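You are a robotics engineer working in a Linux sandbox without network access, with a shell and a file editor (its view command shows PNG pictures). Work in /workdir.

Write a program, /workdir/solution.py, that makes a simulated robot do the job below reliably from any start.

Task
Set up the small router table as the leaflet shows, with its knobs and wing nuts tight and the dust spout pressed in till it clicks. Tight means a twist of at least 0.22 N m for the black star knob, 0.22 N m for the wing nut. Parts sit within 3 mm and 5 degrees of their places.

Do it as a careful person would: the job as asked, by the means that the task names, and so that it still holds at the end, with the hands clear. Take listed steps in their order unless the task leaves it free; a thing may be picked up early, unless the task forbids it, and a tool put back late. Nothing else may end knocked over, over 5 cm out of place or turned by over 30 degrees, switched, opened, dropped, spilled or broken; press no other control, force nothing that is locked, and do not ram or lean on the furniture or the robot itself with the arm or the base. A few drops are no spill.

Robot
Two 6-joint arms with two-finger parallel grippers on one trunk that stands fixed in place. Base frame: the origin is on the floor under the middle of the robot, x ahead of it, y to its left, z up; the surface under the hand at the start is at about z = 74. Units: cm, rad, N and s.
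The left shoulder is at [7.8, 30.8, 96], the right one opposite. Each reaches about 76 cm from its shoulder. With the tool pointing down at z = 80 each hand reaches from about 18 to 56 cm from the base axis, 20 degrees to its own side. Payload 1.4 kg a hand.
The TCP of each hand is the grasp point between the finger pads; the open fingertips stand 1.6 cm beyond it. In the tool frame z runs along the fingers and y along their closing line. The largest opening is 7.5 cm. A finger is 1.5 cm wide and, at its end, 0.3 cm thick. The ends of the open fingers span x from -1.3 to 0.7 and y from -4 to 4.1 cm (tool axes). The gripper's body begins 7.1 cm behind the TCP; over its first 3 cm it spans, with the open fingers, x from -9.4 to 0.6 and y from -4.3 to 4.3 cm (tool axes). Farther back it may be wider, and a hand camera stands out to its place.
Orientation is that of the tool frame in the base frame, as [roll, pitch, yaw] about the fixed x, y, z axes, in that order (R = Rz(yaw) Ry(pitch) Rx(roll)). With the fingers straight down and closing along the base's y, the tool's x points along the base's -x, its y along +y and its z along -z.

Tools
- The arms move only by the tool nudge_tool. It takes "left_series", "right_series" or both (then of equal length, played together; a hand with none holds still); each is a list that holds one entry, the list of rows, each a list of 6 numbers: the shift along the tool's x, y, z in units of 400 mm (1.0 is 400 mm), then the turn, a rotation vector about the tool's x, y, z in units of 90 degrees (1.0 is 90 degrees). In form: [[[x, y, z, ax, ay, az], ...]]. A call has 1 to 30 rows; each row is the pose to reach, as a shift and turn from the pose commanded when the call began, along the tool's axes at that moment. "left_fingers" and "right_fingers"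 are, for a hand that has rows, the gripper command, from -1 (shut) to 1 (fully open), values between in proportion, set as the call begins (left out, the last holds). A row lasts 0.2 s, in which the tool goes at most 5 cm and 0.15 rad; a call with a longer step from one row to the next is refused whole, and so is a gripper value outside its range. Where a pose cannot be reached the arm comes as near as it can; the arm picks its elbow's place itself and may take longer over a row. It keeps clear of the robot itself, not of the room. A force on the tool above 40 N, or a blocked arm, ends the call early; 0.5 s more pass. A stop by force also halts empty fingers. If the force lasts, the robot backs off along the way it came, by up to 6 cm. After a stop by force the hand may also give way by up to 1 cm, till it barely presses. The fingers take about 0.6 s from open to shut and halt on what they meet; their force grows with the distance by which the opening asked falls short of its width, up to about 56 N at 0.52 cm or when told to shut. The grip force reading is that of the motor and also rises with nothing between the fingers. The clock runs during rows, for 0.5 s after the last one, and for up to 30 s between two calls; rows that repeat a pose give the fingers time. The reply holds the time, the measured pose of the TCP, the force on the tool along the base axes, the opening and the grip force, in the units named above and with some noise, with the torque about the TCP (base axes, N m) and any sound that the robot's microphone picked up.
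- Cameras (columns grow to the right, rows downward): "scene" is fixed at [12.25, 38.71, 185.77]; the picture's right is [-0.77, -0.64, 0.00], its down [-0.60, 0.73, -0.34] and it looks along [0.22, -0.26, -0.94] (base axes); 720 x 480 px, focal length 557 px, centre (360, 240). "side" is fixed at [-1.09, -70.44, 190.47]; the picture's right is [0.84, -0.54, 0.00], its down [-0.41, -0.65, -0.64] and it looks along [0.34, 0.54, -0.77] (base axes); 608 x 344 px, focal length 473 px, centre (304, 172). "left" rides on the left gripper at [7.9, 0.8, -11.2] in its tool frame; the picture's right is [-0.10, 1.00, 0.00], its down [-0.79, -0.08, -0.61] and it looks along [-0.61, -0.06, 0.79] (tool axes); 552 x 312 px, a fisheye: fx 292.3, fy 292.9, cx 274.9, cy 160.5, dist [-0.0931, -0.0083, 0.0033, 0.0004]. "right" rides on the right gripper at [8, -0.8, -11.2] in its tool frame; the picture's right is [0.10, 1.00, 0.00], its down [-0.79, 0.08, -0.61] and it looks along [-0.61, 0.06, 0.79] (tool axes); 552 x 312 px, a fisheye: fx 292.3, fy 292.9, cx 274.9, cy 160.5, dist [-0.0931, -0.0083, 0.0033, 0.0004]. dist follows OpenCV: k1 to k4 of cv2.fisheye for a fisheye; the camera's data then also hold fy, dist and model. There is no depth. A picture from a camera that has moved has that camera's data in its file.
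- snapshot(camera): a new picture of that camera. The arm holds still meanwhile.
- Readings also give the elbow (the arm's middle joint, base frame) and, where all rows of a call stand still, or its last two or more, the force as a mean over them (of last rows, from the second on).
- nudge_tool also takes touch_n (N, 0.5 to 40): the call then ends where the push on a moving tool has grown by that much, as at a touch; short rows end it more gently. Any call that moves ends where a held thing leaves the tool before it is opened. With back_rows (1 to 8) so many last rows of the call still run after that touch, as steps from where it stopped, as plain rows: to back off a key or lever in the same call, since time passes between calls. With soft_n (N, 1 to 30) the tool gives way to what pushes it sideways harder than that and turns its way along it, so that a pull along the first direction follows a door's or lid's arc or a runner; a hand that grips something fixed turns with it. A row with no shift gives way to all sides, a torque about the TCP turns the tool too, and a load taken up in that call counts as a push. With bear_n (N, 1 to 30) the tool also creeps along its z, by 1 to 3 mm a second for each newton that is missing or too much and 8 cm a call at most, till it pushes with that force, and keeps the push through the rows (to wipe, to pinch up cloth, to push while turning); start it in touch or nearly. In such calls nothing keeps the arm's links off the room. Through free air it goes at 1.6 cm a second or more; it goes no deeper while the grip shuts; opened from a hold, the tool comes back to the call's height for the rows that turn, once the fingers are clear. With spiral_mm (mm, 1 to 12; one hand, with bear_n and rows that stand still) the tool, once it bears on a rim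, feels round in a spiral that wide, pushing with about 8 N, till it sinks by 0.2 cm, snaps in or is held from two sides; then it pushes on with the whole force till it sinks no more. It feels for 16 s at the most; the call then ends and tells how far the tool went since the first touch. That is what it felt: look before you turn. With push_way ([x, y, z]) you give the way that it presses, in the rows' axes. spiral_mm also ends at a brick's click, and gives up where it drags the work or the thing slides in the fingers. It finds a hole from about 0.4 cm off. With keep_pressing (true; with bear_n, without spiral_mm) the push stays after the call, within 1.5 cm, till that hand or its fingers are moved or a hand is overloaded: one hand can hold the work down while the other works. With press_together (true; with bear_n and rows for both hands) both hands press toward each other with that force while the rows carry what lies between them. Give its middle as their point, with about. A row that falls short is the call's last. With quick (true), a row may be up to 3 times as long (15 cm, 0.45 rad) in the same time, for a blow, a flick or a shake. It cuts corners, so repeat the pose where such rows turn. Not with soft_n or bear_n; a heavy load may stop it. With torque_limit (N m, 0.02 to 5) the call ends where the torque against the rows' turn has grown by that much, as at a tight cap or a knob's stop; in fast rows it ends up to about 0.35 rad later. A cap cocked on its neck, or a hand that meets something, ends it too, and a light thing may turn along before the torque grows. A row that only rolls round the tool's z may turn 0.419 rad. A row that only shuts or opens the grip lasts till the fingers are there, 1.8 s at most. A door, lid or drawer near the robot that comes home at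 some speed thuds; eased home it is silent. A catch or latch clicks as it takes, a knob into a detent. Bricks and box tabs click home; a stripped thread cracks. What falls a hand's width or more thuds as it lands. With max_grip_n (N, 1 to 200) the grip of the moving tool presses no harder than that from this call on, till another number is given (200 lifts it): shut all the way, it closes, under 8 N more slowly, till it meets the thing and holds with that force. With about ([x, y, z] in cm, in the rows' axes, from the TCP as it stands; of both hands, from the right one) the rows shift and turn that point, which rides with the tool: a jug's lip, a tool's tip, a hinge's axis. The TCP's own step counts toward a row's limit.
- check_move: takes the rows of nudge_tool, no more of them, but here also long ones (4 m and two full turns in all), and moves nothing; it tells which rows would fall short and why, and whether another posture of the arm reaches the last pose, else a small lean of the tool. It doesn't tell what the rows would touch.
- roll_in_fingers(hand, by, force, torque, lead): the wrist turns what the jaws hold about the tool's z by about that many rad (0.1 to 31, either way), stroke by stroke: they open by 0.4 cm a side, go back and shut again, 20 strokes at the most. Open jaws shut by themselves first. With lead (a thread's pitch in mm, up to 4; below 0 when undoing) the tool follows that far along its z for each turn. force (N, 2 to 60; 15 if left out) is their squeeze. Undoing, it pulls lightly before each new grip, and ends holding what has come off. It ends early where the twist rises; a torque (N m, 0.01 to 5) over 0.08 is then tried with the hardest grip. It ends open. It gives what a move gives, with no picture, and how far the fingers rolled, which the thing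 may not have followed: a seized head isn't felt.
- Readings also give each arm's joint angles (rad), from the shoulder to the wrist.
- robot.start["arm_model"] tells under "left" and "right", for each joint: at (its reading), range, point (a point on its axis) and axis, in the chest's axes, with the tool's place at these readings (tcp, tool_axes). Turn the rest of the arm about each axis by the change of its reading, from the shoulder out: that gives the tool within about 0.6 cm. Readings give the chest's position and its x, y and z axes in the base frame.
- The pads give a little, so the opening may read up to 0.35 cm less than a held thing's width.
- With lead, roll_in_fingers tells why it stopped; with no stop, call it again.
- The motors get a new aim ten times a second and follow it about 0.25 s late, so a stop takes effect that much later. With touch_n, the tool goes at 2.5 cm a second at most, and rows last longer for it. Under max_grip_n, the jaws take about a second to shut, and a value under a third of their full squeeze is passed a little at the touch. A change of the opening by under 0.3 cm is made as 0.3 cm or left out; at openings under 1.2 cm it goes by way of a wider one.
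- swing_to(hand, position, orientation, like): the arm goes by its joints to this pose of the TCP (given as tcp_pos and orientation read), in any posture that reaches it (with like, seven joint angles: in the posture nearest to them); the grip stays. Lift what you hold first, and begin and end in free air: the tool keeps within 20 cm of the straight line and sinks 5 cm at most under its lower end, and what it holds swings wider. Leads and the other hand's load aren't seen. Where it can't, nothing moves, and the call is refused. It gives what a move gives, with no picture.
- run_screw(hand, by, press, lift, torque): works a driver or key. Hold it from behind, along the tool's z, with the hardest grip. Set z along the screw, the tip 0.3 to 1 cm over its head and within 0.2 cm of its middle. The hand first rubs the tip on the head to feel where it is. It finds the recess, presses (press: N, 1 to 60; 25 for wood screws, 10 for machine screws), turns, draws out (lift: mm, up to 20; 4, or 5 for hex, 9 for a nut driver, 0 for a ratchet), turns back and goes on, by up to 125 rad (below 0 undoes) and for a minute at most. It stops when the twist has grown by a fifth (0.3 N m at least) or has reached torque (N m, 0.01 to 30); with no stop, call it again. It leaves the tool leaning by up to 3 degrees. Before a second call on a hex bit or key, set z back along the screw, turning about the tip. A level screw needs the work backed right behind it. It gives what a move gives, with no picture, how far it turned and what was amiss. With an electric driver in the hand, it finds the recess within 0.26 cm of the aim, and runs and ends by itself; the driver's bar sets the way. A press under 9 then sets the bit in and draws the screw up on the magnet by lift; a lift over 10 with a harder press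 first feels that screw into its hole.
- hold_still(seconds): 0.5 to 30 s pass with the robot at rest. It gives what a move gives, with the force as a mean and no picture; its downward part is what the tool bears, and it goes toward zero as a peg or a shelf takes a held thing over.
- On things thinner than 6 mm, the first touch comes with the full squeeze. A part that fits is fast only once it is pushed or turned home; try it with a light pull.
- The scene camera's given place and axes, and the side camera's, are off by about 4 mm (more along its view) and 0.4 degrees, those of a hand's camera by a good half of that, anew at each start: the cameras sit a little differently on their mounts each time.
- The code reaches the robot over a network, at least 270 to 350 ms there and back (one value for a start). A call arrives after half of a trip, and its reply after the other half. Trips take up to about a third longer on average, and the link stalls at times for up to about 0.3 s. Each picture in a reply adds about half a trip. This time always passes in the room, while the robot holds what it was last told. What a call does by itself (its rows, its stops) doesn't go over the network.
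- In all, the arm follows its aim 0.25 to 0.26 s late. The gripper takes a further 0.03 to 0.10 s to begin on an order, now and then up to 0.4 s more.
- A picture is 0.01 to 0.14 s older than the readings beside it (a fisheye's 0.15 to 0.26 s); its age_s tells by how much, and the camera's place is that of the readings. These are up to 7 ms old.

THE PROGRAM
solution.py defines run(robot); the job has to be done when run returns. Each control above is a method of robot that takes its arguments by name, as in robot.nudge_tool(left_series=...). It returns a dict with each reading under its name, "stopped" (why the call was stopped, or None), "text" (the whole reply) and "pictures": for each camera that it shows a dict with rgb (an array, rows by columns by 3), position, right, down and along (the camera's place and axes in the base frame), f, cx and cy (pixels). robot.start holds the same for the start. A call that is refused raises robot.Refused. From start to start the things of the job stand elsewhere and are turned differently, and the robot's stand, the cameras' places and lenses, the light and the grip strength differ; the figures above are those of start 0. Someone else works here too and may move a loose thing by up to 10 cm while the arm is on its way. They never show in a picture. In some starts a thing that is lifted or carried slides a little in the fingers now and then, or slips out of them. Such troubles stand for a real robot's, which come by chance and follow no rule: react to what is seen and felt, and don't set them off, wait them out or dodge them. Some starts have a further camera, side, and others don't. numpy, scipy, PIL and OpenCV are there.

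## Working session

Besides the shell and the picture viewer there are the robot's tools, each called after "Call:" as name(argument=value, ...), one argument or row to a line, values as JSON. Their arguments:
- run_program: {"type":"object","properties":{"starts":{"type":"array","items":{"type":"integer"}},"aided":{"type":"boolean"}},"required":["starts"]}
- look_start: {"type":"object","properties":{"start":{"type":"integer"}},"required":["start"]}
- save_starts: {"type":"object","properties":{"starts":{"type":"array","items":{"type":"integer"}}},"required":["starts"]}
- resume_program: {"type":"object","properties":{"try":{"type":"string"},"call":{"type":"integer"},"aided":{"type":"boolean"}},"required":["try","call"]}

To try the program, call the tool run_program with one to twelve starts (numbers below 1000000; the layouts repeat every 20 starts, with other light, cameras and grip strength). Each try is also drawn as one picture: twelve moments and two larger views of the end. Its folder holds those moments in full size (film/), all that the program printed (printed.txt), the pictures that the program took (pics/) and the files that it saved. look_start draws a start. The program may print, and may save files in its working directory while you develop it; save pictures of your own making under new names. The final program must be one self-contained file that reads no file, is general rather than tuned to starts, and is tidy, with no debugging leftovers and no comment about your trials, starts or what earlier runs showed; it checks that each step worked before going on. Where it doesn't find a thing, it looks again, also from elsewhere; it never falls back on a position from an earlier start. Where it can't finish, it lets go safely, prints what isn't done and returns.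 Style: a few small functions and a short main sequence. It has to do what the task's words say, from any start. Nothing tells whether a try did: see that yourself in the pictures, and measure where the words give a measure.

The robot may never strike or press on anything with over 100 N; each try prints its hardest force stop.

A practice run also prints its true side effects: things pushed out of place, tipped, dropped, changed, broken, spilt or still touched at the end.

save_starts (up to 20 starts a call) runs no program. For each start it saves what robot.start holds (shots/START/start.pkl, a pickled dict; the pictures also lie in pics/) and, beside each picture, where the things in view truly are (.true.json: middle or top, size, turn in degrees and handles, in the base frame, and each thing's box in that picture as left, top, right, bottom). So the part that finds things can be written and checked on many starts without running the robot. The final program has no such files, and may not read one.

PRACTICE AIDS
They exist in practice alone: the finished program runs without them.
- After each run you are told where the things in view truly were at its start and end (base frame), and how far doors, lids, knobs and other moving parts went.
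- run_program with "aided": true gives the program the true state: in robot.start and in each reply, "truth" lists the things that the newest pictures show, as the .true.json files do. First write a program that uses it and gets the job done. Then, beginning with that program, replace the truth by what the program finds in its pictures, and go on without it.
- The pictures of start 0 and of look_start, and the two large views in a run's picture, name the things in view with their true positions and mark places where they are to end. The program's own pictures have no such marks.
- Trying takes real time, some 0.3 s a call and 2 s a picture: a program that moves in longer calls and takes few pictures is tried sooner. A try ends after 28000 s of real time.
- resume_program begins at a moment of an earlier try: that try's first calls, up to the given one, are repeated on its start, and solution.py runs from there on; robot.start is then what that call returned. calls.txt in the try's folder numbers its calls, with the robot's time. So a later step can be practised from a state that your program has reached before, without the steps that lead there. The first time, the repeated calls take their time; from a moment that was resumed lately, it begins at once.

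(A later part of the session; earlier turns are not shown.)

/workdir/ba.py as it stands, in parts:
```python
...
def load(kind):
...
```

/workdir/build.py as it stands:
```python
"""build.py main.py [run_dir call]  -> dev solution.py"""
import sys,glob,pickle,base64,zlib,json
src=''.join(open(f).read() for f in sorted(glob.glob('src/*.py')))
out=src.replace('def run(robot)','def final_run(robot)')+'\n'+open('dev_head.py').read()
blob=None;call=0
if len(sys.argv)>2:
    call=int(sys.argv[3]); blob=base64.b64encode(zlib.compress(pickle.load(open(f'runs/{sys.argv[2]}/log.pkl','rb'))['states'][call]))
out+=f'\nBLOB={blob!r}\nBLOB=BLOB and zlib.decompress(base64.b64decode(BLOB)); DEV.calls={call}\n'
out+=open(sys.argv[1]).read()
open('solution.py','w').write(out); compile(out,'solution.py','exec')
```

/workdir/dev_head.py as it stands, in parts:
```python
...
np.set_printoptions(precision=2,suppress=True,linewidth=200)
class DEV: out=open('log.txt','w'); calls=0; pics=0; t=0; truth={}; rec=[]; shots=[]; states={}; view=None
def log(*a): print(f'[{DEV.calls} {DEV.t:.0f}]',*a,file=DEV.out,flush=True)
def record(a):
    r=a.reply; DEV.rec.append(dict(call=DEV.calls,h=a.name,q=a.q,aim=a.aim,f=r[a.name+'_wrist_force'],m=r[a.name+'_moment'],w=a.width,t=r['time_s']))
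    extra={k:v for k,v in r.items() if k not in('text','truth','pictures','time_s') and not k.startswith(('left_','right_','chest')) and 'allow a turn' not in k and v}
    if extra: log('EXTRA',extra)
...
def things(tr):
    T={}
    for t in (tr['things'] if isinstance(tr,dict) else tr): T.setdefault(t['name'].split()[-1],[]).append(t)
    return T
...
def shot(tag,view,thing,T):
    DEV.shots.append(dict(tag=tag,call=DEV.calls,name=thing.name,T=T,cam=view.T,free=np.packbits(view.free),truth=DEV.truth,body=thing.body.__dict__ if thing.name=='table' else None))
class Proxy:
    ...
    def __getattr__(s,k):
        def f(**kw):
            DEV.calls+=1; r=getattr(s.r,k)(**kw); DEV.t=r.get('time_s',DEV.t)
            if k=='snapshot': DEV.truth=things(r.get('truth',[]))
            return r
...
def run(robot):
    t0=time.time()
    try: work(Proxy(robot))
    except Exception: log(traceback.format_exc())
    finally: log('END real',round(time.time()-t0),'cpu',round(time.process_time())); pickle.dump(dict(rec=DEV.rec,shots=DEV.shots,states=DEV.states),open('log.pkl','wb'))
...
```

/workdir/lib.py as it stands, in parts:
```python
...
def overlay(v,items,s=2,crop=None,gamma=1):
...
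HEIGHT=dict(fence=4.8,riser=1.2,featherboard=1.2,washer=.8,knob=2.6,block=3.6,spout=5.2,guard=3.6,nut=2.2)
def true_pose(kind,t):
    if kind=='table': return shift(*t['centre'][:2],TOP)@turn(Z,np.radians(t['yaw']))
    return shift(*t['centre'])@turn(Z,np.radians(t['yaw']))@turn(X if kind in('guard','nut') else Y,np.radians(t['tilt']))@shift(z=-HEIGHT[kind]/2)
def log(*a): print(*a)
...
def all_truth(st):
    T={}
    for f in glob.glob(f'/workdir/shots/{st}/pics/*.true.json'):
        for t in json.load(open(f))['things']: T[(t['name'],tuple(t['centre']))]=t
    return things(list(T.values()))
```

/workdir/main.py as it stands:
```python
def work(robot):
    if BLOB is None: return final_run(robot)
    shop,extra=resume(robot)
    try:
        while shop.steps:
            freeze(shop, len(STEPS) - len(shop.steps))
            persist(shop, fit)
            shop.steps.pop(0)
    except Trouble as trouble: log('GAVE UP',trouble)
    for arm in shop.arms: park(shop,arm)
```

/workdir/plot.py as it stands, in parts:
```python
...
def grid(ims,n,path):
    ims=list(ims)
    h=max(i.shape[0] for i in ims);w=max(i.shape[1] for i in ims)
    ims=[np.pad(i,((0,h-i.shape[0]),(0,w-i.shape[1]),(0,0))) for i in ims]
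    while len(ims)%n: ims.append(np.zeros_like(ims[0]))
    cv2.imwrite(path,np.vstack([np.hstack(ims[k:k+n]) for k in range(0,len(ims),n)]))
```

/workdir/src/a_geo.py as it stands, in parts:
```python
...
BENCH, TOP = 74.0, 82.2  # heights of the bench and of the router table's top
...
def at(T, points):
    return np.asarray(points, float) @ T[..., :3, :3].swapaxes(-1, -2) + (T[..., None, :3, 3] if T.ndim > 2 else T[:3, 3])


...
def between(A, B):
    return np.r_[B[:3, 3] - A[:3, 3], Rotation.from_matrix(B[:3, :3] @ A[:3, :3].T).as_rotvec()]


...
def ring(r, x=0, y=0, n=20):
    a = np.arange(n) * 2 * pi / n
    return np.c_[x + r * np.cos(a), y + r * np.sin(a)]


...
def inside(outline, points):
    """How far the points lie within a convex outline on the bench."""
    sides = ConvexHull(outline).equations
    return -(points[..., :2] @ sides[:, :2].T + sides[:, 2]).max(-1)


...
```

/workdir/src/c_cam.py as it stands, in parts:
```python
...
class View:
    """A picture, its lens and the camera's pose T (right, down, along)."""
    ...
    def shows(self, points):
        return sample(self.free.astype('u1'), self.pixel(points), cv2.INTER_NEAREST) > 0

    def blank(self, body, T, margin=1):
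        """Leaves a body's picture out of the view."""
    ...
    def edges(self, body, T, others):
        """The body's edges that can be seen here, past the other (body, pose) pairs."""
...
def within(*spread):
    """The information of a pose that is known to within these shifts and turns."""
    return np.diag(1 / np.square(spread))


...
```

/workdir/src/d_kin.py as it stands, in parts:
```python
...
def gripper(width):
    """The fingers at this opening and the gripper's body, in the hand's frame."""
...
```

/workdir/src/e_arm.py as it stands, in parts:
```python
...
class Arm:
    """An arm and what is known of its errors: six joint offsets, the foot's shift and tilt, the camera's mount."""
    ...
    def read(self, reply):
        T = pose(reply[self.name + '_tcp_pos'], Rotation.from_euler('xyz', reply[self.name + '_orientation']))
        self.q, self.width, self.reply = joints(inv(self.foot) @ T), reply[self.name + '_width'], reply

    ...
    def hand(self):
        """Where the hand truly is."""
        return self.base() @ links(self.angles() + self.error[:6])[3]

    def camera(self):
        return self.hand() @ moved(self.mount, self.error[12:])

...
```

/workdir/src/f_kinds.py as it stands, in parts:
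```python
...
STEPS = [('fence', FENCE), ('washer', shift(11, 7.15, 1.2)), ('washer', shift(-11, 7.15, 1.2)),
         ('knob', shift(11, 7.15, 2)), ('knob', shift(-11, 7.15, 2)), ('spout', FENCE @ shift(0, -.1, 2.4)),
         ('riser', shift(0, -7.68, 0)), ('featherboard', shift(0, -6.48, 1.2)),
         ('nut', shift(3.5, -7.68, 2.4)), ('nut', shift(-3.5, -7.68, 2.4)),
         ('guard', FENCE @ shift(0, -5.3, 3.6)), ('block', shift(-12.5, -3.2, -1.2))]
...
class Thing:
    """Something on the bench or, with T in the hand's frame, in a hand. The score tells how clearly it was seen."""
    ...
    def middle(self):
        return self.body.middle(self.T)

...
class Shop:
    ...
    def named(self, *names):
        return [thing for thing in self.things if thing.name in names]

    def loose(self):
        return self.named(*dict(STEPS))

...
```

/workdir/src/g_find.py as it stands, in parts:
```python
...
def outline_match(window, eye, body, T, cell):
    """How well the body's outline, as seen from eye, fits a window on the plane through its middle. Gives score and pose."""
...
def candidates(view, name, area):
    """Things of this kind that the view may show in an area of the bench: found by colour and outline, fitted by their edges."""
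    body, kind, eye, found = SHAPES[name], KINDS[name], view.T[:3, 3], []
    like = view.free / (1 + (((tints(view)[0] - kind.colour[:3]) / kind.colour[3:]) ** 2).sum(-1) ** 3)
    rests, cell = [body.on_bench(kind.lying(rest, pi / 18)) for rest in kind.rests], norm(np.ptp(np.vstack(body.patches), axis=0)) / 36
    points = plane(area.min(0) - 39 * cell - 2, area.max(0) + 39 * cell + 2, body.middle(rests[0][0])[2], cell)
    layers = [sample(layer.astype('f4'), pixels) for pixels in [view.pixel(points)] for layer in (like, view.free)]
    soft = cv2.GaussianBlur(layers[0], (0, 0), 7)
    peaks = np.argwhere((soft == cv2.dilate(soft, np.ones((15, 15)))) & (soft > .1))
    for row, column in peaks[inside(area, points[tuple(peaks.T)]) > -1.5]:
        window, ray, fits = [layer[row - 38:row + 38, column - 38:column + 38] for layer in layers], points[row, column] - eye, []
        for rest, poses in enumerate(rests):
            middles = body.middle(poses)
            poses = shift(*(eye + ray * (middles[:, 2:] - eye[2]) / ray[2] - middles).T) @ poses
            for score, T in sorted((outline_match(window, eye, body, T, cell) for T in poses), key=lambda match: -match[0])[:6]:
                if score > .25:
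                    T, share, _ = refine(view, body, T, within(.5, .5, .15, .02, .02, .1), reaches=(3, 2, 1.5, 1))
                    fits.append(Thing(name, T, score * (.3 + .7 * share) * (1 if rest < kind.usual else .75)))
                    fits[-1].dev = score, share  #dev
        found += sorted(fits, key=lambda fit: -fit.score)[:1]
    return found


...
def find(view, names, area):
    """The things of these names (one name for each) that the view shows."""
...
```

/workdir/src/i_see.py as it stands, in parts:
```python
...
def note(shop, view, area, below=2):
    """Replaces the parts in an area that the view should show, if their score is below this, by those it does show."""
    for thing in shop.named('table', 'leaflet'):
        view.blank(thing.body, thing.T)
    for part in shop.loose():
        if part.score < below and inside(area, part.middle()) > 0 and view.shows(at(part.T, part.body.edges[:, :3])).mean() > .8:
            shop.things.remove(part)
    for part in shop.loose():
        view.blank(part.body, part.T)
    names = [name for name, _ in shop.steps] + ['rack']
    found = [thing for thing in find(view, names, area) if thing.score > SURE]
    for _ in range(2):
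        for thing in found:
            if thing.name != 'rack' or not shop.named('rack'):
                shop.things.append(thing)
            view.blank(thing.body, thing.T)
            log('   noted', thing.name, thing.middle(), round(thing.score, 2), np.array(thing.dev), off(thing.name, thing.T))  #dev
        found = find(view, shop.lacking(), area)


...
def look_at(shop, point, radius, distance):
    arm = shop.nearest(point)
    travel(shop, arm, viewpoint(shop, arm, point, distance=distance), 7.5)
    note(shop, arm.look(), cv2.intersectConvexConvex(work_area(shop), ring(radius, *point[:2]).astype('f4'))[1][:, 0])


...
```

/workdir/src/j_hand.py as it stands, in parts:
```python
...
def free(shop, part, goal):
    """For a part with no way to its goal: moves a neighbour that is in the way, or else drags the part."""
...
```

```bash
cd /workdir && ls runs/022_start1/pics | head -50 | tr '\n' ' '; sed -n 30,42p runs/022_start1/calls.txt; cat runs/022_start1/pics/*left.json | head -c 600; cat t19.py
```

```text
000_left.json 000_left.png 000_right.json 000_right.png 000_scene.json 000_scene.png 000_side.json 000_side.png 008_scene.json 008_scene.png 009_side.json 009_side.png 013_left.json 013_left.png 015_left.json 015_left.png 018_left.json 018_left.png 021_left.json 021_left.png 024_left.json 024_left.png 026_left.json 026_left.png 033_right.json 033_right.png 035_right.json 035_right.png 038_right.json 038_right.png 041_right.json 041_right.png 044_right.json 044_right.png 046_right.json 046_right.png 052_left.json 052_left.png 055_scene.json 055_scene.png 056_side.json 056_side.png 060_left.json 060_left.png 064_right.json 064_right.png 066_right.json 066_right.png 069_right.json 069_right.png 30 91.6 s nudge_tool
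31 91.9 s snapshot
32 95.4 s nudge_tool
33 95.7 s snapshot
34 102.4 s nudge_tool
35 108.8 s nudge_tool
36 113.5 s nudge_tool
37 113.8 s snapshot
38 118.7 s nudge_tool
39 119.0 s snapshot
40 126.2 s snapshot
41 134.2 s nudge_tool
42 134.5 s snapshot
{"position": [22.02, 15.72, 112.2], "right": [0.1127, 0.9936, 0.0108], "down": [0.7729, -0.0944, 0.6274], "along": [0.6245, -0.0624, -0.7786], "f": 292.3, "cx": 274.9, "cy": 160.5, "fy": 292.9, "dist": [-0.0931, -0.0083, 0.0033, 0.0004], "model": "fisheye", "age_s": 0.21}{"position": [26.56, 26.0, 103.1], "right": [0.3069, 0.9516, -0.0178], "down": [0.7551, -0.232, 0.6132], "along": [0.5793, -0.2017, -0.7897], "f": 292.3, "cx": 274.9, "cy": 160.5, "fy": 292.9, "dist": [-0.0931, -0.0083, 0.0033, 0.0004], "model": "fisheye", "age_s": 0.206}{"position": [35.34, 33.46, 101.41], "right": [0.9971, 0exec(open('lib.py').read())
import types,time
st=int(sys.argv[1]); LOG,PICS,_=pickle.load(open(f'runs/006_start{st}/log.pkl','rb')); tr=all_truth(st)
S=pickle.load(open(f'shots/{st}/start.pkl','rb')); sv=View(S['pictures']['scene']); bench=bench_outline(sv); big=find(sv,['leaflet'],bench)+[Thing('table',true_pose('table',tr['table'][0]))]
ims=[]
for k,P in enumerate(PICS):
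    if k%int(sys.argv[2]): continue
    pic=P['pic']
    if 'rgb' not in pic: pic=dict(pic,rgb=cv2.imread(pic['path'])[:,:,::-1])
    v=View(pic); hand=pose(P['p'],Rotation.from_matrix(P['R'])); t0=time.time()
    if v.k is None: continue
    for c in gripper(7.5).corners: blank(v,at(hand,c),3)
    v.free[-75:,150:-130]=0
    for t in big: blank(v,at(t.T,t.body.corners[0]),0)
    c=v.T[:3,3]+v.T[:3,2]*(BENCH-v.T[2,3])/v.T[2,2]
    area=cv2.intersectConvexConvex(bench,ring(22,*c[:2]).astype('f4'))[1]
    if area is None: continue
    F=find(v,['rack']+[n for n,k in KINDS.items() if k.grips for _ in range(k.count)],area[:,0]); s=f'{k}: '
    for f in F:
        if f.name=='rack': s+=f'rack {f.score:.2f} '; continue
        c=at(f.T,[0,0,HEIGHT[f.name]/2]); t=min(tr[f.name],key=lambda t:norm(c-t['centre'])); e=norm(c-t['centre'])
        ang=min(norm(between(true_pose(f.name,t)@sp,f.T)[3:]) for sp in f.kind.spins)
        s+=f"{f.name[:4]} {f.dev[0]:.2f}/{f.dev[1]:.2f}"+(f' FALSE' if e>3.5 else f' ang{np.degrees(ang):.0f}' if ang>.3 else '')+' '
    for n,ts in tr.items():
        for t in ts:
            if n in HEIGHT and v.shows(np.array(t['centre'])) and inside(area[:,0],[t['centre']])>2 and not any(f.name==n and norm(at(f.T,[0,0,HEIGHT[n]/2])-t['centre'])<3.5 for f in F): s+=f" MISS {n}"
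    print(s,f'{time.time()-t0:.0f}s')
    ims.append(overlay(v,[(f.body,f.T) for f in F],1)); cv2.putText(ims[-1],str(k),(5,20),0,.7,(0,255,255),2)
grid(ims,4,f'view/h{st}.png')
```

View /workdir/runs/022_start1/pics/052_left.png

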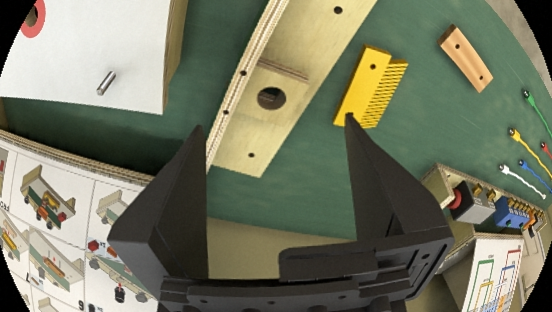

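View /workdir/runs/022_start1/pics/008_scene.png

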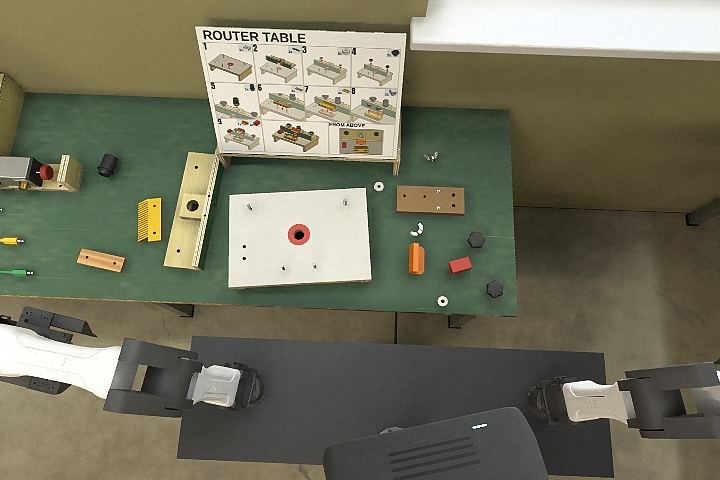

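```bash
cd /workdir && cat >> lib.py <<'E'
def load_run(run):
    """calibrated views of a dev run: {call: view}"""
    D=pickle.load(open(f'runs/{run}/log.pkl','rb'))
    snaps=[int(l.split()[0]) for l in open(f'runs/{run}/calls.txt') if 'snapshot' in l]
    files=sorted((f for f in glob.glob(f'runs/{run}/pics/*.png') if not f.split('/')[-1].startswith('000')),key=lambda f:int(f.split('/')[-1].split('_')[0]))
    return D,dict(zip(snaps[-len(files):],files))
def picture(f):
    return dict(json.load(open(f[:-4]+'.json')),rgb=cv2.imread(f)[:,:,::-1])
def hand_view(D,files,call):
    f=files[call]; h=f.split('_')[-1][:-4]; v=View(picture(f))
    S=pickle.loads(D['states'][max([k for k in D['states'] if k<=call] or [min(D['states'])])])
    a=Arm.__new__(Arm); a.__dict__.update(S['arms'][h=='right'])
    r=[r for r in D['rec'] if r['h']==h and r['call']<call][-1]; a.q,a.aim,a.width=r['q'],r['aim'],r['w']
    v.T,v.free[-70:,150:-130]=a.camera(),False; v.blank(gripper(a.width),a.hand(),3)
    for s in D['shots']:
        if s['call']==call and s.get('cam') is not None: v.T=s['cam']
    v.arm=a
    return v
E
cat > t20.py <<'E'
exec(open('lib.py').read())
import time
D,files=load_run('022_start1'); tr=all_truth(1); S=pickle.loads(D['states'][33]); bench=S['rest']['bench']
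big=[Thing(t['name'],t['T']) for t in S['things'] if t['name'] in('table','leaflet')]
ims=[]
for call in [c for c in files if 33<c and 'scene' not in files[c] and 'side' not in files[c]][:int(sys.argv[1])]:
    v=hand_view(D,files,call); t0=time.time()
    for t in big: v.blank(t.body,t.T)
    c=v.T[:3,3]+v.T[:3,2]*(BENCH-v.T[2,3])/v.T[2,2]
    area=cv2.intersectConvexConvex(bench,ring(22,*c[:2]).astype('f4'))[1]
    if area is None: continue
    F=find(v,['rack']+[n for n,_ in STEPS],area[:,0]); s=f'{call}: '
    for f in F:
        if f.name=='rack': s+=f'rack {f.score:.2f} '; continue
        c=at(f.T,[0,0,HEIGHT[f.name]/2]); t=min(tr[f.name],key=lambda t:norm(c-t['centre'])); e=norm(c-t['centre'])
        ang=min(norm(between(true_pose(f.name,t)@sp,f.T)[3:]) for sp in f.kind.spins)
        s+=f"{f.name[:4]} {f.dev[0]:.2f}/{f.dev[1]:.2f}"+(f' FALSE' if e>3.5 else f' ang{np.degrees(ang):.0f}' if ang>.05 and f.name not in('washer','spout') else '')+' '
    for n,ts in tr.items():
        for t in ts:
            if n in HEIGHT and v.shows(np.array(t['centre'])) and inside(area[:,0],np.array(t['centre']))>2 and not any(f.name==n and norm(at(f.T,[0,0,HEIGHT[n]/2])-t['centre'])<3.5 for f in F): s+=f" MISS {n}"
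    print(s,f'{time.time()-t0:.0f}s')
    ims.append(overlay(v,[(f.body,f.T) for f in F],1)); cv2.putText(ims[-1],str(call),(5,20),0,.7,(0,255,255),2)
grid(ims,4,f'view/h.png')
E
python3 t20.py 24
```

```text
37: feat 0.80/0.91 fenc 0.72/0.56  2s
42: feat 0.80/0.87 fenc 0.72/0.45  2s
45: wash 0.71/0.81 knob 0.78/0.59 bloc 0.60/0.78 knob 0.66/0.56  2s
47: bloc 0.79/0.82 knob 0.80/0.63 nut 0.74/0.71 guar 0.41/0.93 rise 0.54/0.25 FALSE  1s
49: rack 0.59  1s
51:  0s
53: wash 0.77/0.86 nut 0.71/0.81 knob 0.66/0.57 bloc 0.71/0.46 ang90 nut 0.58/0.38 FALSE  MISS guard 2s
55: guar 0.87/0.76 nut 0.79/0.78 rack 0.65 wash 0.67/0.86 knob 0.77/0.53  1s
57: rack 0.66 nut 0.80/0.69 wash 0.68/0.86 nut 0.49/0.45  1s
59: nut 0.52/0.40  0s
64: wash 0.69/0.91 nut 0.73/0.84 guar 0.58/0.85  1s
66: bloc 0.68/0.91 rack 0.57 nut 0.60/0.57 FALSE nut 0.61/0.49 FALSE guar 0.48/0.69  2s
68: rack 0.63 wash 0.60/0.94  1s
70:  0s
72: guar 0.78/0.84  1s
74: nut 0.76/0.90  0s
76: rise 0.63/0.29 FALSE  0s
78:  0s
80: nut 0.44/0.56 FALSE nut 0.44/0.55 FALSE  1s
82: nut 0.46/0.58 FALSE nut 0.42/0.46 FALSE  MISS fence 1s
84:  0s
86:  0s
88: nut 0.53/0.48 FALSE  MISS fence 1s
90: feat 0.78/0.93 fenc 0.65/0.28 ang5  1s
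```

View /workdir/view/h.png

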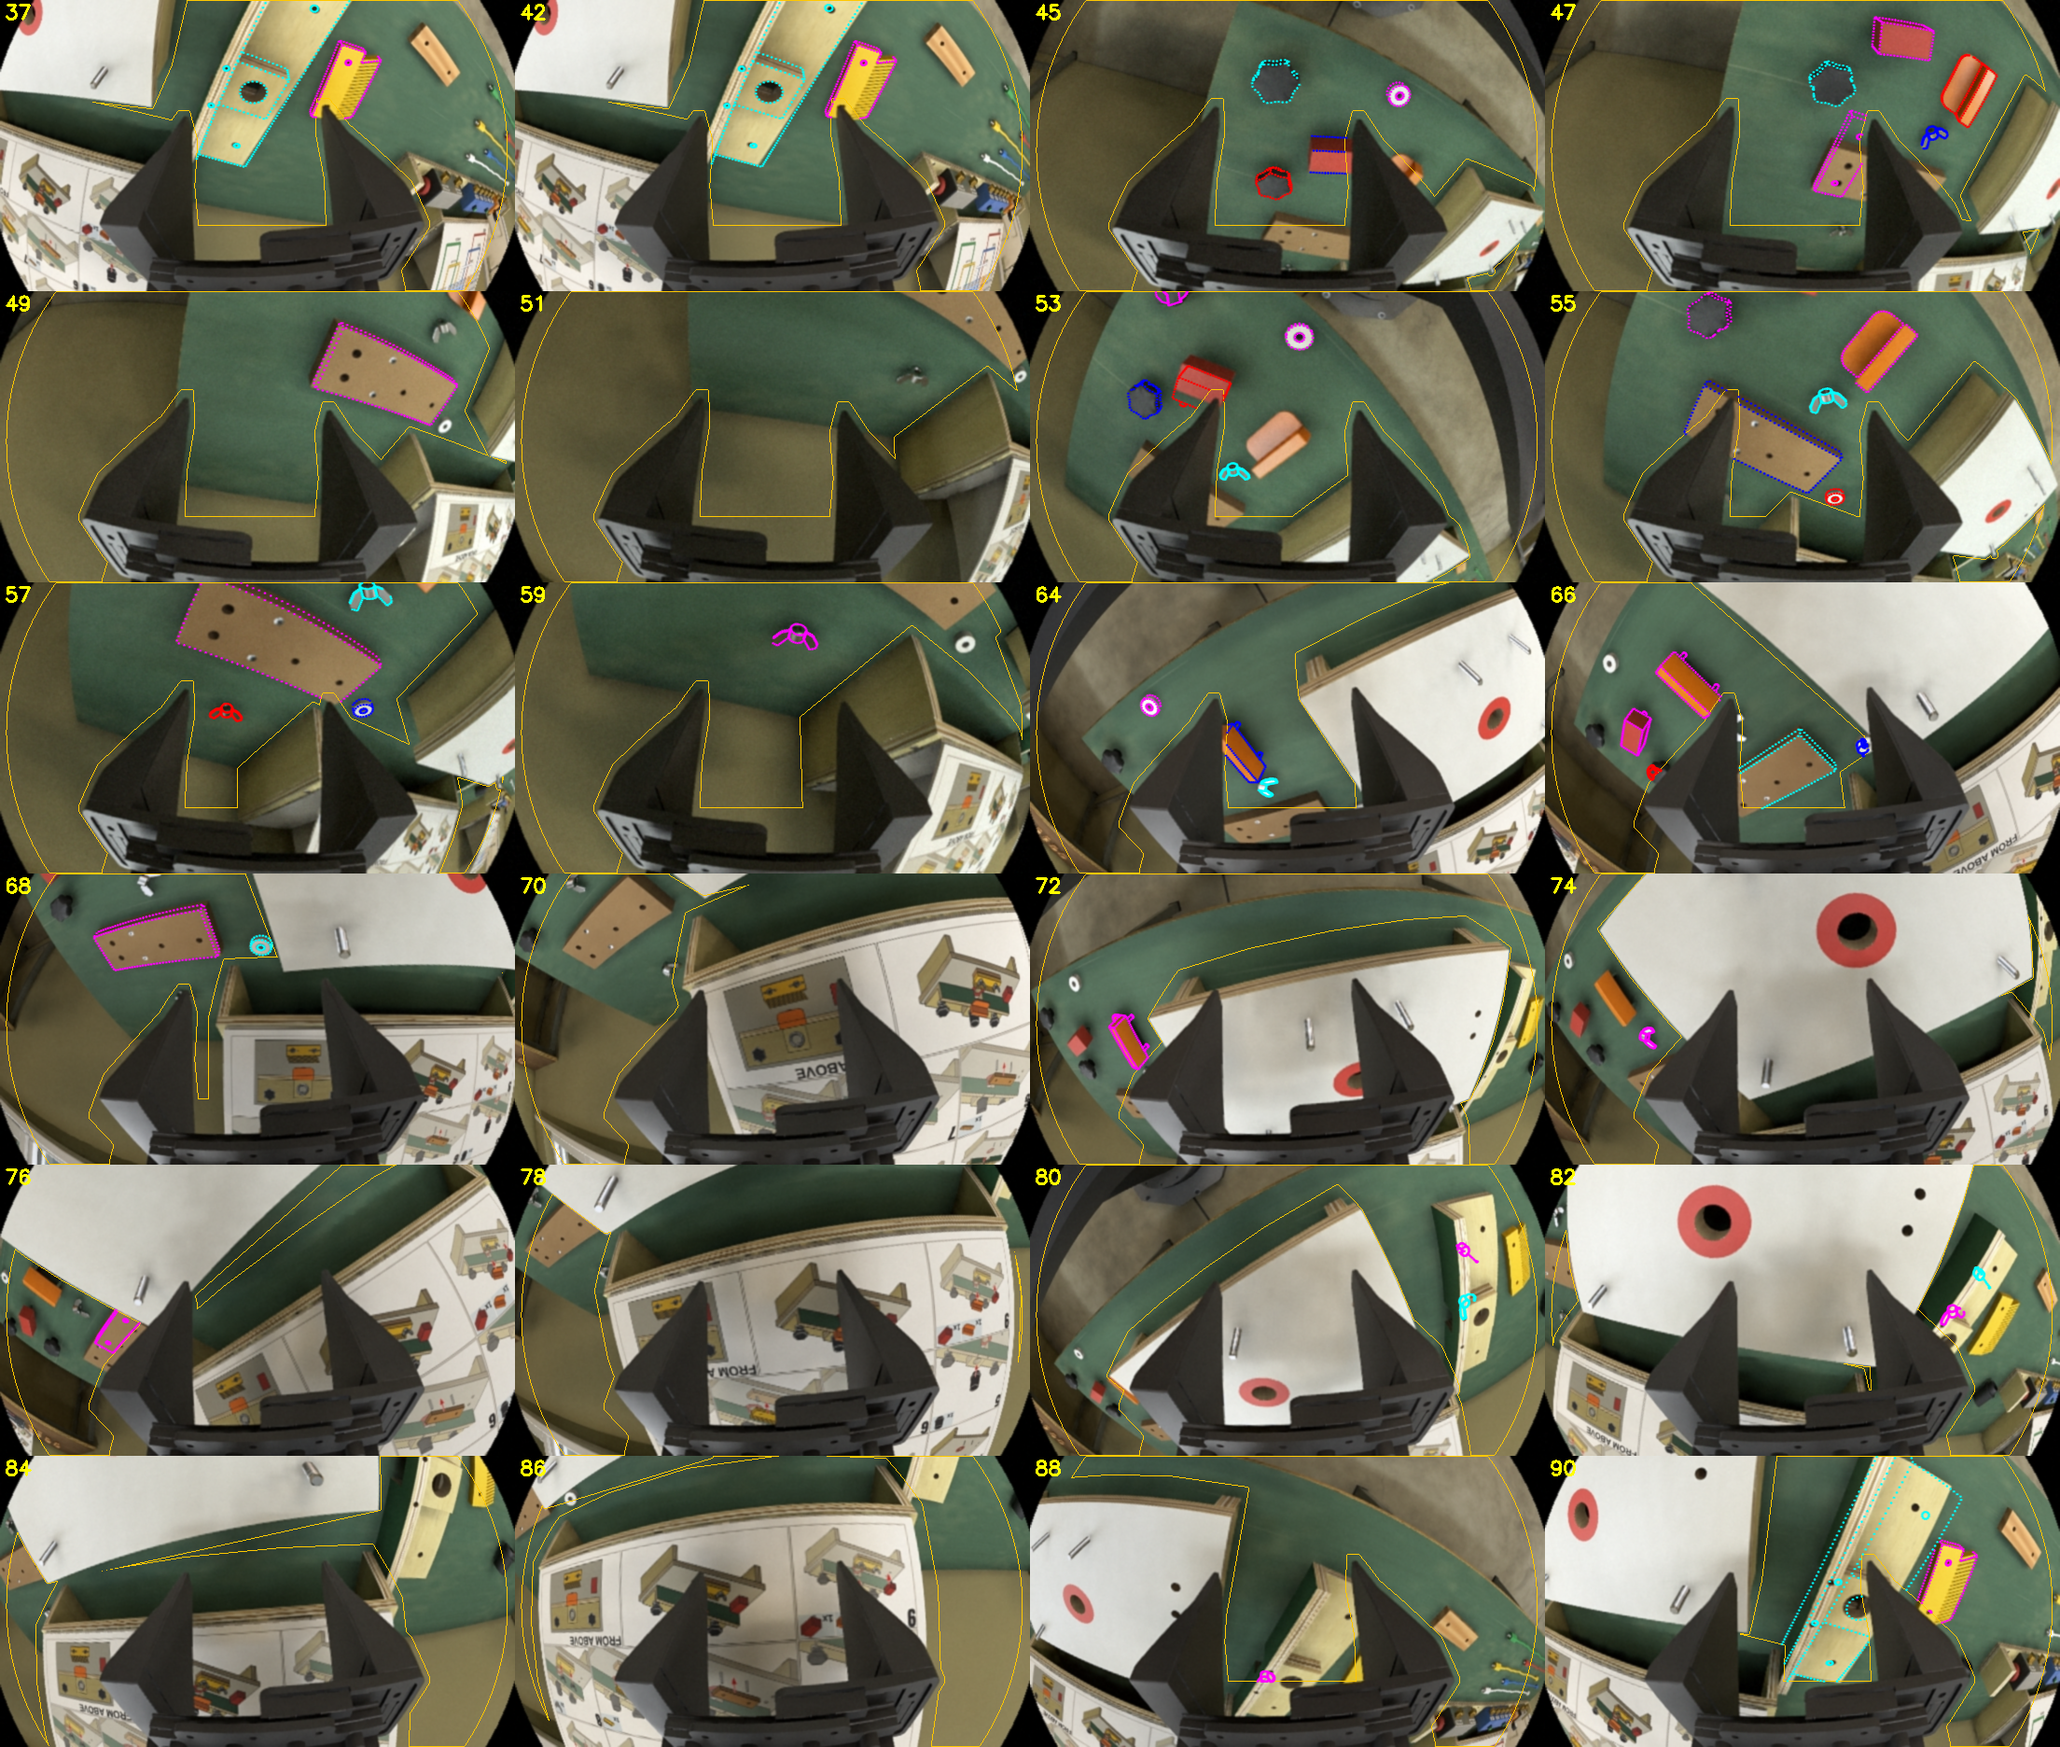

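```bash
cd /workdir && python3 - <<'E'
s=open('src/g_find.py').read()
s=s.replace("""        for rest, poses in enumerate(rests):
            middles""","""        reaches = np.geomspace(max(3, 1.3 * cell * view.f[0] / norm(ray)), 1, 5)
        for rest, poses in enumerate(rests):
            middles""")
s=s.replace("within(.5, .5, .15, .02, .02, .1), reaches=(3, 2, 1.5, 1))","within(.5, .5, .15, .02, .02, .1), reaches=reaches)")
open('src/g_find.py','w').write(s)
s=open('src/i_see.py').read()
s=s.replace("""        if part.score < below and inside(area, part.middle()) > 0 and view.shows(at(part.T, part.body.edges[:, :3])).mean() > .8:
""","""        shown = inside(area, part.middle()) > 0 and view.shows(at(part.T, part.body.edges[:, :3])).mean() > .8
        if part.score < below * shown:
""")
s=s.replace("""    shop.things.remove(part)
    shop.things.append(Thing(part.name, part.T, -1))
    look_at(shop, point, 10, 4 + size / 2.5)
    shop.things = [thing for thing in shop.things if thing.score >= 0]
""","""    part.score = -1
    look_at(shop, point, 8 + size / 4, 4 + size / 2.5)
""")
s=s.replace("""    for thing in shop.named('table', 'leaflet'):
        view.blank(thing.body, thing.T)
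    for part in shop.loose():
        shown""","""    shot('note', view, shop.things[0], None)  #dev
    for thing in shop.named('table', 'leaflet'):
        view.blank(thing.body, thing.T)
    for part in shop.loose():
        shown""")
open('src/i_see.py','w').write(s)
s=open('dev_head.py').read()
s=s.replace("class DEV: out","class Halt(BaseException): pass\nclass DEV: limit=3600; troubles=3; t0=time.time(); out")
s=s.replace("def log(*a): print(f'[{DEV.calls} {DEV.t:.0f}]',*a,file=DEV.out,flush=True)","""def log(*a):
    print(f'[{DEV.calls} {DEV.t:.0f}]',*a,file=DEV.out,flush=True)
    DEV.troubles-={'TROUBLE':1,'sweep':.04}.get(a[0],0)
    if a[0] in('TROUBLE','sweep') and DEV.troubles<=0: raise Halt('troubles')""")
s=s.replace("            DEV.calls+=1; r=","            if DEV.t>DEV.limit: raise Halt('time')\n            DEV.calls+=1; r=")
s=s.replace("except Exception: log(traceback.format_exc())","except Halt as e: log('HALT',e)\n    except Exception: log(traceback.format_exc())")
open('dev_head.py','w').write(s)
E
python3 t20.py 24 | grep -i "fenc\|ang"; python3 t18.py scene 0 1 2 3 4 5 6 7 8 9 10 11 12 13 14 15 16 17 18 19 2>&1 | cut -c1-250
```

```text
37: feat 0.80/0.87 fenc 0.72/0.91  2s
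42: feat 0.80/0.87 fenc 0.72/0.90  2s
53: wash 0.77/0.86 nut 0.71/0.83 bloc 0.71/0.47 ang90 knob 0.66/0.54 ang4 nut 0.58/0.40 FALSE  MISS guard 2s
82: nut 0.46/0.56 FALSE  MISS fence 1s
88: nut 0.53/0.47 FALSE  MISS fence 1s
90: feat 0.78/0.93 fenc 0.55/0.47 ang179 nut 0.41/0.54 FALSE  1s
Traceback (most recent call last):
  File "/workdir/t18.py", line 12, in <module>
    for h in ('left','right'): armmask(v,Arm(types.SimpleNamespace(start=S),h))
                               ~~~~~~~^^^^^^^^^^^^^^^^^^^^^^^^^^^^^^^^^^^^^^^^^
  File "/workdir/t18.py", line 7, in armmask
    blank(v,at(T,np.where(cube>0,hi,lo)))
    ^^^^^
NameError: name 'blank' is not defined. Did you mean: 'plane'?
```

```bash
cd /workdir && python3 - <<'E'
s=open('src/g_find.py').read()
s=s.replace("""            for score, T in sorted((outline_match(window, eye, body, T, cell) for T in poses), key=lambda match: -match[0])[:6]:
""","""            matches = [outline_match(window, eye, body, T, cell) for T in poses]
            best = np.argsort([-score for score, _ in matches])[:4]
            for score, T in (matches[k] for k in {*best, *(best + len(poses) // 2) % len(poses)}):
""")
open('src/g_find.py','w').write(s)
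E
python3 t20.py 24 | grep -i "fenc\|ang"; cat t18.py
```

```text
37: feat 0.80/0.87 fenc 0.72/0.91  2s
42: feat 0.80/0.87 fenc 0.72/0.90  2s
53: wash 0.77/0.86 nut 0.71/0.83 bloc 0.71/0.47 ang90 knob 0.66/0.54 ang4 nut 0.58/0.40 FALSE  MISS guard 2s
82: nut 0.46/0.56 FALSE  MISS fence 1s
88: nut 0.53/0.47 FALSE  MISS fence 1s
90: feat 0.78/0.93 fenc 0.55/0.47 ang179 nut 0.41/0.54 FALSE  1s
exec(open('lib.py').read())
import types,time
def armmask(v,arm):
    sh,el,wr,hand=(arm.foot@T for T in links(arm.q))
    cube=np.array([(x,y,z) for x in (-1,1) for y in (-1,1) for z in (-1,1)],float)
    for T,lo,hi in ((sh,(-4,-5,-9),(4,5,30)),(el,(-8,-4,-3),(4,4,28)),(hand,(-10,-5,-26),(2,5,2)),(hand,(0,-2.5,-16),(10,2.5,-9))):
        blank(v,at(T,np.where(cube>0,hi,lo)))
ims=[]
for st in map(int,sys.argv[2:]):
    S=pickle.load(open(f'shots/{st}/start.pkl','rb')); tr=all_truth(st); t0=time.time()
    v=View(S['pictures'][sys.argv[1]])
    for h in ('left','right'): armmask(v,Arm(types.SimpleNamespace(start=S),h))
    bench=bench_outline(v); big=find(v,['table','leaflet'],bench); s=f'{st}: '
    for t in big:
        s+=f"{t.name} {t.T[:2,3]} {np.degrees(np.arctan2(t.T[1,0],t.T[0,0])):.0f} {np.array(t.dev)} "
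        blank(v,at(t.T,t.body.corners[0]),0)
    print(s,'true',tr['table'][0]['centre'][:2],tr['table'][0]['yaw'])
    F=find(v,['rack']+[n for n,k in KINDS.items() if k.grips for _ in range(k.count)],bench); s='    '
    for f in F:
        if f.name=='rack': s+=f'rack {f.score:.2f} '; continue
        c=at(f.T,[0,0,HEIGHT[f.name]/2]); t=min(tr[f.name],key=lambda t:norm(c-t['centre'])); e=norm(c-t['centre'])
        ang=min(norm(between(true_pose(f.name,t)@sp,f.T)[3:]) for sp in f.kind.spins)
        s+=f"{f.name[:4]} {f.score:.2f}"+(f' FALSE{c[:2].round()}' if e>2.5 else f' ang{np.degrees(ang):.0f}' if ang>.3 else '')+' '
    for n,ts in tr.items():
        for t in ts:
            if n in HEIGHT and not any(f.name==n and norm(at(f.T,[0,0,HEIGHT[n]/2])-t['centre'])<2.5 for f in F): s+=f" MISS {n}{'' if v.shows(np.array(t['centre'])) else '(hid)'}"
    print(s,f'{time.time()-t0:.0f}s')
    im=overlay(v,[(f.body,f.T) for f in F+big],1); cv2.polylines(im,[v.pixel(np.c_[bench,np.full(len(bench),BENCH)]).astype('i4')],True,(255,255,255)); cv2.imwrite(f'view/f{st}.png',im)
```

```bash
cd /workdir && python3 build.py main.py
```

```text
(no output)
```

Call:
run_program(
  starts=[1,18],
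  aided=true,
)

```text
start 1: the program ran to its end; ended at 1160 s after 473 calls; force stops 0; side effects: none; picture: runs/023_start1/film.png
truly, at the start (base frame, cm): small router table middle [40.1, 22.8, 79.6], turned -84.0 degrees; router fence middle [48.1, 49.9, 76.4], turned -4.0 degrees; orange bit guard middle [37.5, -5.2, 75.3], turned 0.0 degrees; red stop block middle [36.1, -15.1, 75.8], turned 18.0 degrees; wooden riser middle [34.2, 70.8, 74.6], turned 80.0 degrees; yellow featherboard middle [44.9, 60.7, 74.6], turned 8.0 degrees; thick white washer middle [56.2, 4.7, 74.4], turned -142.0 degrees; thick white washer middle [27.7, -11.3, 74.4], turned -96.0 degrees; black dust spout middle [58.4, 73.0, 75.9], turned -10.0 degrees; black star knob middle [42.7, -19.2, 75.3], turned -57.0 degrees; wing nut middle [44.9, -5.2, 74.7], turned 139.0 degrees; black star knob middle [30.8, -23.3, 75.3], turned -96.0 degrees; wing nut middle [64.8, -8.5, 74.7], turned 108.0 degrees; router table leaflet middle [69.3, 22.0, 96.3], turned -90.0 degrees
truly, at the end (base frame, cm): small router table middle [40.1, 22.9, 79.6], turned -85.0 degrees; router fence middle [45.4, 23.4, 84.6], turned -85.0 degrees; orange bit guard middle [37.5, -5.2, 75.3], turned 0.0 degrees; red stop block middle [36.1, -15.1, 75.8], turned 18.0 degrees; wooden riser middle [34.2, 70.8, 74.6], turned 80.0 degrees; yellow featherboard middle [44.9, 60.7, 74.6], turned 8.0 degrees; black dust spout middle [58.4, 73.0, 75.9], turned -10.0 degrees; black star knob middle [46.3, 34.5, 85.5], turned -92.0 degrees; wing nut middle [44.9, -5.2, 74.7], turned 139.0 degrees; black star knob middle [48.3, 12.6, 85.5], turned -93.0 degrees; wing nut middle [64.8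, -8.5, 74.7], turned 108.0 degrees; yellow hose plug middle [38.3, 93.4, 74.7], turned 90.0 degrees; green hose plug middle [30.5, 89.4, 74.7], turned 90.0 degrees; white hose plug middle [46.1, 100.4, 74.7], turned 90.0 degrees

start 18: the program ran to its end; ended at 273 s after 93 calls; force stops 0; side effects: none; picture: runs/023_start18/film.png
truly, at the start (base frame, cm): small router table middle [39.0, 23.4, 79.6], turned -88.0 degrees; router fence middle [38.1, 46.6, 76.4], turned 3.0 degrees; orange bit guard middle [53.5, -5.8, 76.1], turned -158.0 degrees; red stop block middle [61.8, -15.3, 75.8], turned 21.0 degrees; wooden riser middle [35.5, 66.8, 74.6], turned 112.0 degrees; yellow featherboard middle [49.7, 69.8, 74.6], turned -92.0 degrees; thick white washer middle [23.1, 20.7, 74.4], turned 99.0 degrees; thick white washer middle [37.1, -12.8, 74.4], turned -142.0 degrees; black dust spout middle [50.4, 57.8, 75.9], turned 76.0 degrees; black star knob middle [25.2, 1.6, 75.3], turned -88.0 degrees; wing nut middle [24.6, -24.2, 74.7], turned -160.0 degrees; black star knob middle [28.6, -6.1, 75.3], turned -175.0 degrees; wing nut middle [37.3, -0.8, 74.7], turned 80.0 degrees; router table leaflet middle [64.3, 22.0, 96.3], turned -90.0 degrees
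truly, at the end (base frame, cm): small router table middle [39.0, 23.4, 79.6], turned -88.0 degrees; router fence middle [44.2, 23.6, 84.6], turned -88.0 degrees; orange bit guard middle [53.5, -5.8, 76.1], turned -158.0 degrees; red stop block middle [61.8, -15.3, 75.8], turned 21.0 degrees; wooden riser middle [35.5, 66.8, 74.6], turned 112.0 degrees; yellow featherboard middle [49.7, 69.8, 74.6], turned -92.0 degrees; thick white washer middle [23.1, 20.7, 74.4], turned 99.0 degrees; thick white washer middle [37.1, -12.8, 74.4], turned -142.0 degrees; black dust spout middle [50.4, 57.8, 75.9], turned 76.0 degrees; black star knob middle [25.2, 1.6, 75.3], turned -88.0 degrees; wing nut middle [24.6, -24.2, 74.7], turned -160.0 degrees; black star knob middle [28.6, -6.1, 75.3], turned -175.0 degrees; wing nut middle [37.3, -0.8, 74.7], turned 80.0 degrees; router table leaflet middle [64.3, 22.0, 96.3], turned -90.0 degrees
```

```bash
cd /workdir; grep -v "follow\|route\|noted" runs/023_start18/log.txt | cut -c1-200 | tail -n +26 | head -70
```

```text
[33 107] learn right 2.9 [ 2.3   0.03 -0.15  1.86  1.68 -1.9 ]
[33 107] STATE 0
[33 107] examine fence [37.35 47.87 76.35]
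[37 125] plan fence [37.36 47.53] 10 cost 1.5 left first 0.0 to goal 0.0 lean 10.0 10.0
[39 133] part fence share 0.86 moved [-0.43 -0.24  0.29  0.34  0.19  0.03] truth [-7.73  8.92  0.24] tilt 0.6/0 yaw 2.6/3.0
[39 133] learn left 0.0 [ 0.    0.    0.24  8.44  6.62 -0.  ]
[41 135] part fence share 0.86 moved [-0.45  0.32  0.2  -0.2  -0.04  0.05] truth [-8.21  9.33  0.38] tilt 0.4/0 yaw 2.7/3.0
[41 135] learn left 0.0 [ 0.    0.    0.38  4.8   6.03 -0.  ]
[43 139] grip fence 6.01 F [1.0, -0.1, 5.1] M [0.08, 0.29, 0.08] w 6.01 lag [  7.  23.  12. -18.  15.  12.]
[45 141] held fence share 0.63 moved [-0.91  0.34  0.41 -0.04 -0.13 -0.39] truth [-7.31  9.01  0.02] tilt 0.8/1 yaw 2.9/3.0 w 6.01
[45 141] STATE held
[48 150] table left share 0.9 sd [ 0.23  0.15  0.28  1.96 12.22  3.43]
[48 150] learn left 0.3 [ 0.47 -0.42  0.04  0.47 -3.17 -3.39]
[48 150] held fence share 0.81 moved [-0.43 -0.19  0.5  -0.18 -0.06 -0.13] truth [-5.13  7.34 -0.71] tilt 0.3/0 yaw -88.1/-88.0 w 6.01
[50 152] table left share 0.89 sd [ 0.24  0.14  0.28  1.95 12.51  3.67]
[50 152] learn left 0.3 [-0.09  0.17 -0.31 -0.87 -3.29  3.03]
[50 152] held fence share 0.79 moved [-0.   -0.04  0.05 -0.02  0.05 -0.01] truth [-5.3   7.58 -1.2 ] tilt 0.1/0 yaw -88.4/-89.0 w 6.01
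[54 158] peck fence 0 [ 0.61 -0.12 18.91  1.34  0.81  2.68] F [0.5, 0.7, -1.9] M [0.08, 0.08, -0.01] w 6.01 lag [ -5.   8.  10. -21.  18.   3.] TRUE [-0.47  0.17 20.  ] tilt 0 yaw 0.0
[55 161] press 0 [ 0.15 -0.13 -0.24  1.4  -2.25 -0.45] F [0.4, 0.1, 0.9] M [0.32, 0.16, 0.15] w 6.01 lag [  1.  15.   6. -20.  18.  17.]
[59 166] table left share 0.62 sd [0.17 0.17 0.23 1.6  2.72 1.81]
[59 166] learn left 14.3 [  0.91   0.12  -0.41   0.7  -18.93  -2.19]
[59 166] check fence 0.86 [ 0.18  0.42 -1.46  0.02  0.79  0.02] TRUE [-0.47  0.17 -0.  ] tilt 0 yaw 0.0
[59 166] STATE 1
[59 166] examine washer [22.53 21.51 74.4 ]
[61 171] plan washer [22.25 21.42] 16 cost 2.5 left first 0.3 to goal 0.7 lean 10.0 10.0
[62 178] EXTRA {'left hand out of reach, approached as far as the arm can': "row 21 (row 21: the arm would meet the robot's body; short by 1.3 cm and 0.122 rad)"}
[62 178] STOP {'left hand out of reach, approached as far as the arm can': "row 21 (row 21: the arm would meet the robot's body; short by 1.3 cm and 0.122 rad)"} F [-0.6, 0.7, 2.0] M [0.07, 0.03, 0.01
[63 179] TROUBLE the left arm was stopped
[72 199] table seen scene 0.512651 [-0.12 -0.01  0.    0.    0.    0.  ]
[73 199] table seen side 0.4404883 [-0.13 -0.01  0.    0.    0.    0.  ]
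[73 199] examine washer [22.53 21.51 74.4 ]
[76 219] plan washer [22.22 21.46] 16 cost 2.5 left first 0.3 to goal 0.7 lean 10.0 10.0
[77 226] EXTRA {'left hand out of reach, approached as far as the arm can': "row 21 (row 21: the arm would meet the robot's body; short by 1.0 cm and 0.122 rad)"}
[77 226] STOP {'left hand out of reach, approached as far as the arm can': "row 21 (row 21: the arm would meet the robot's body; short by 1.0 cm and 0.122 rad)"} F [1.1, 0.6, 1.4] M [0.07, 0.0, 0.02] 
[78 227] TROUBLE the left arm was stopped
[87 246] table seen scene 0.5110459 [-0.13 -0.01  0.    0.    0.    0.  ]
[88 246] table seen side 0.44288835 [-0.12 -0.01  0.    0.    0.    0.  ]
[88 246] examine washer [22.53 21.51 74.4 ]
[91 264] plan washer [22.26 21.46] 16 cost 2.5 left first 0.3 to goal 0.7 lean 10.0 10.0
[92 272] EXTRA {'left hand out of reach, approached as far as the arm can': "row 22 (row 22: the arm would meet the robot's body; short by 0.7 cm and 0.07 rad)"}
[92 272] STOP {'left hand out of reach, approached as far as the arm can': "row 22 (row 22: the arm would meet the robot's body; short by 0.7 cm and 0.07 rad)"} F [0.4, 0.4, 1.4] M [0.07, 0.01, 0.05] 
[93 272] TROUBLE the left arm was stopped
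[93 272] HALT troubles
[93 272] END real 314 cpu 44
```

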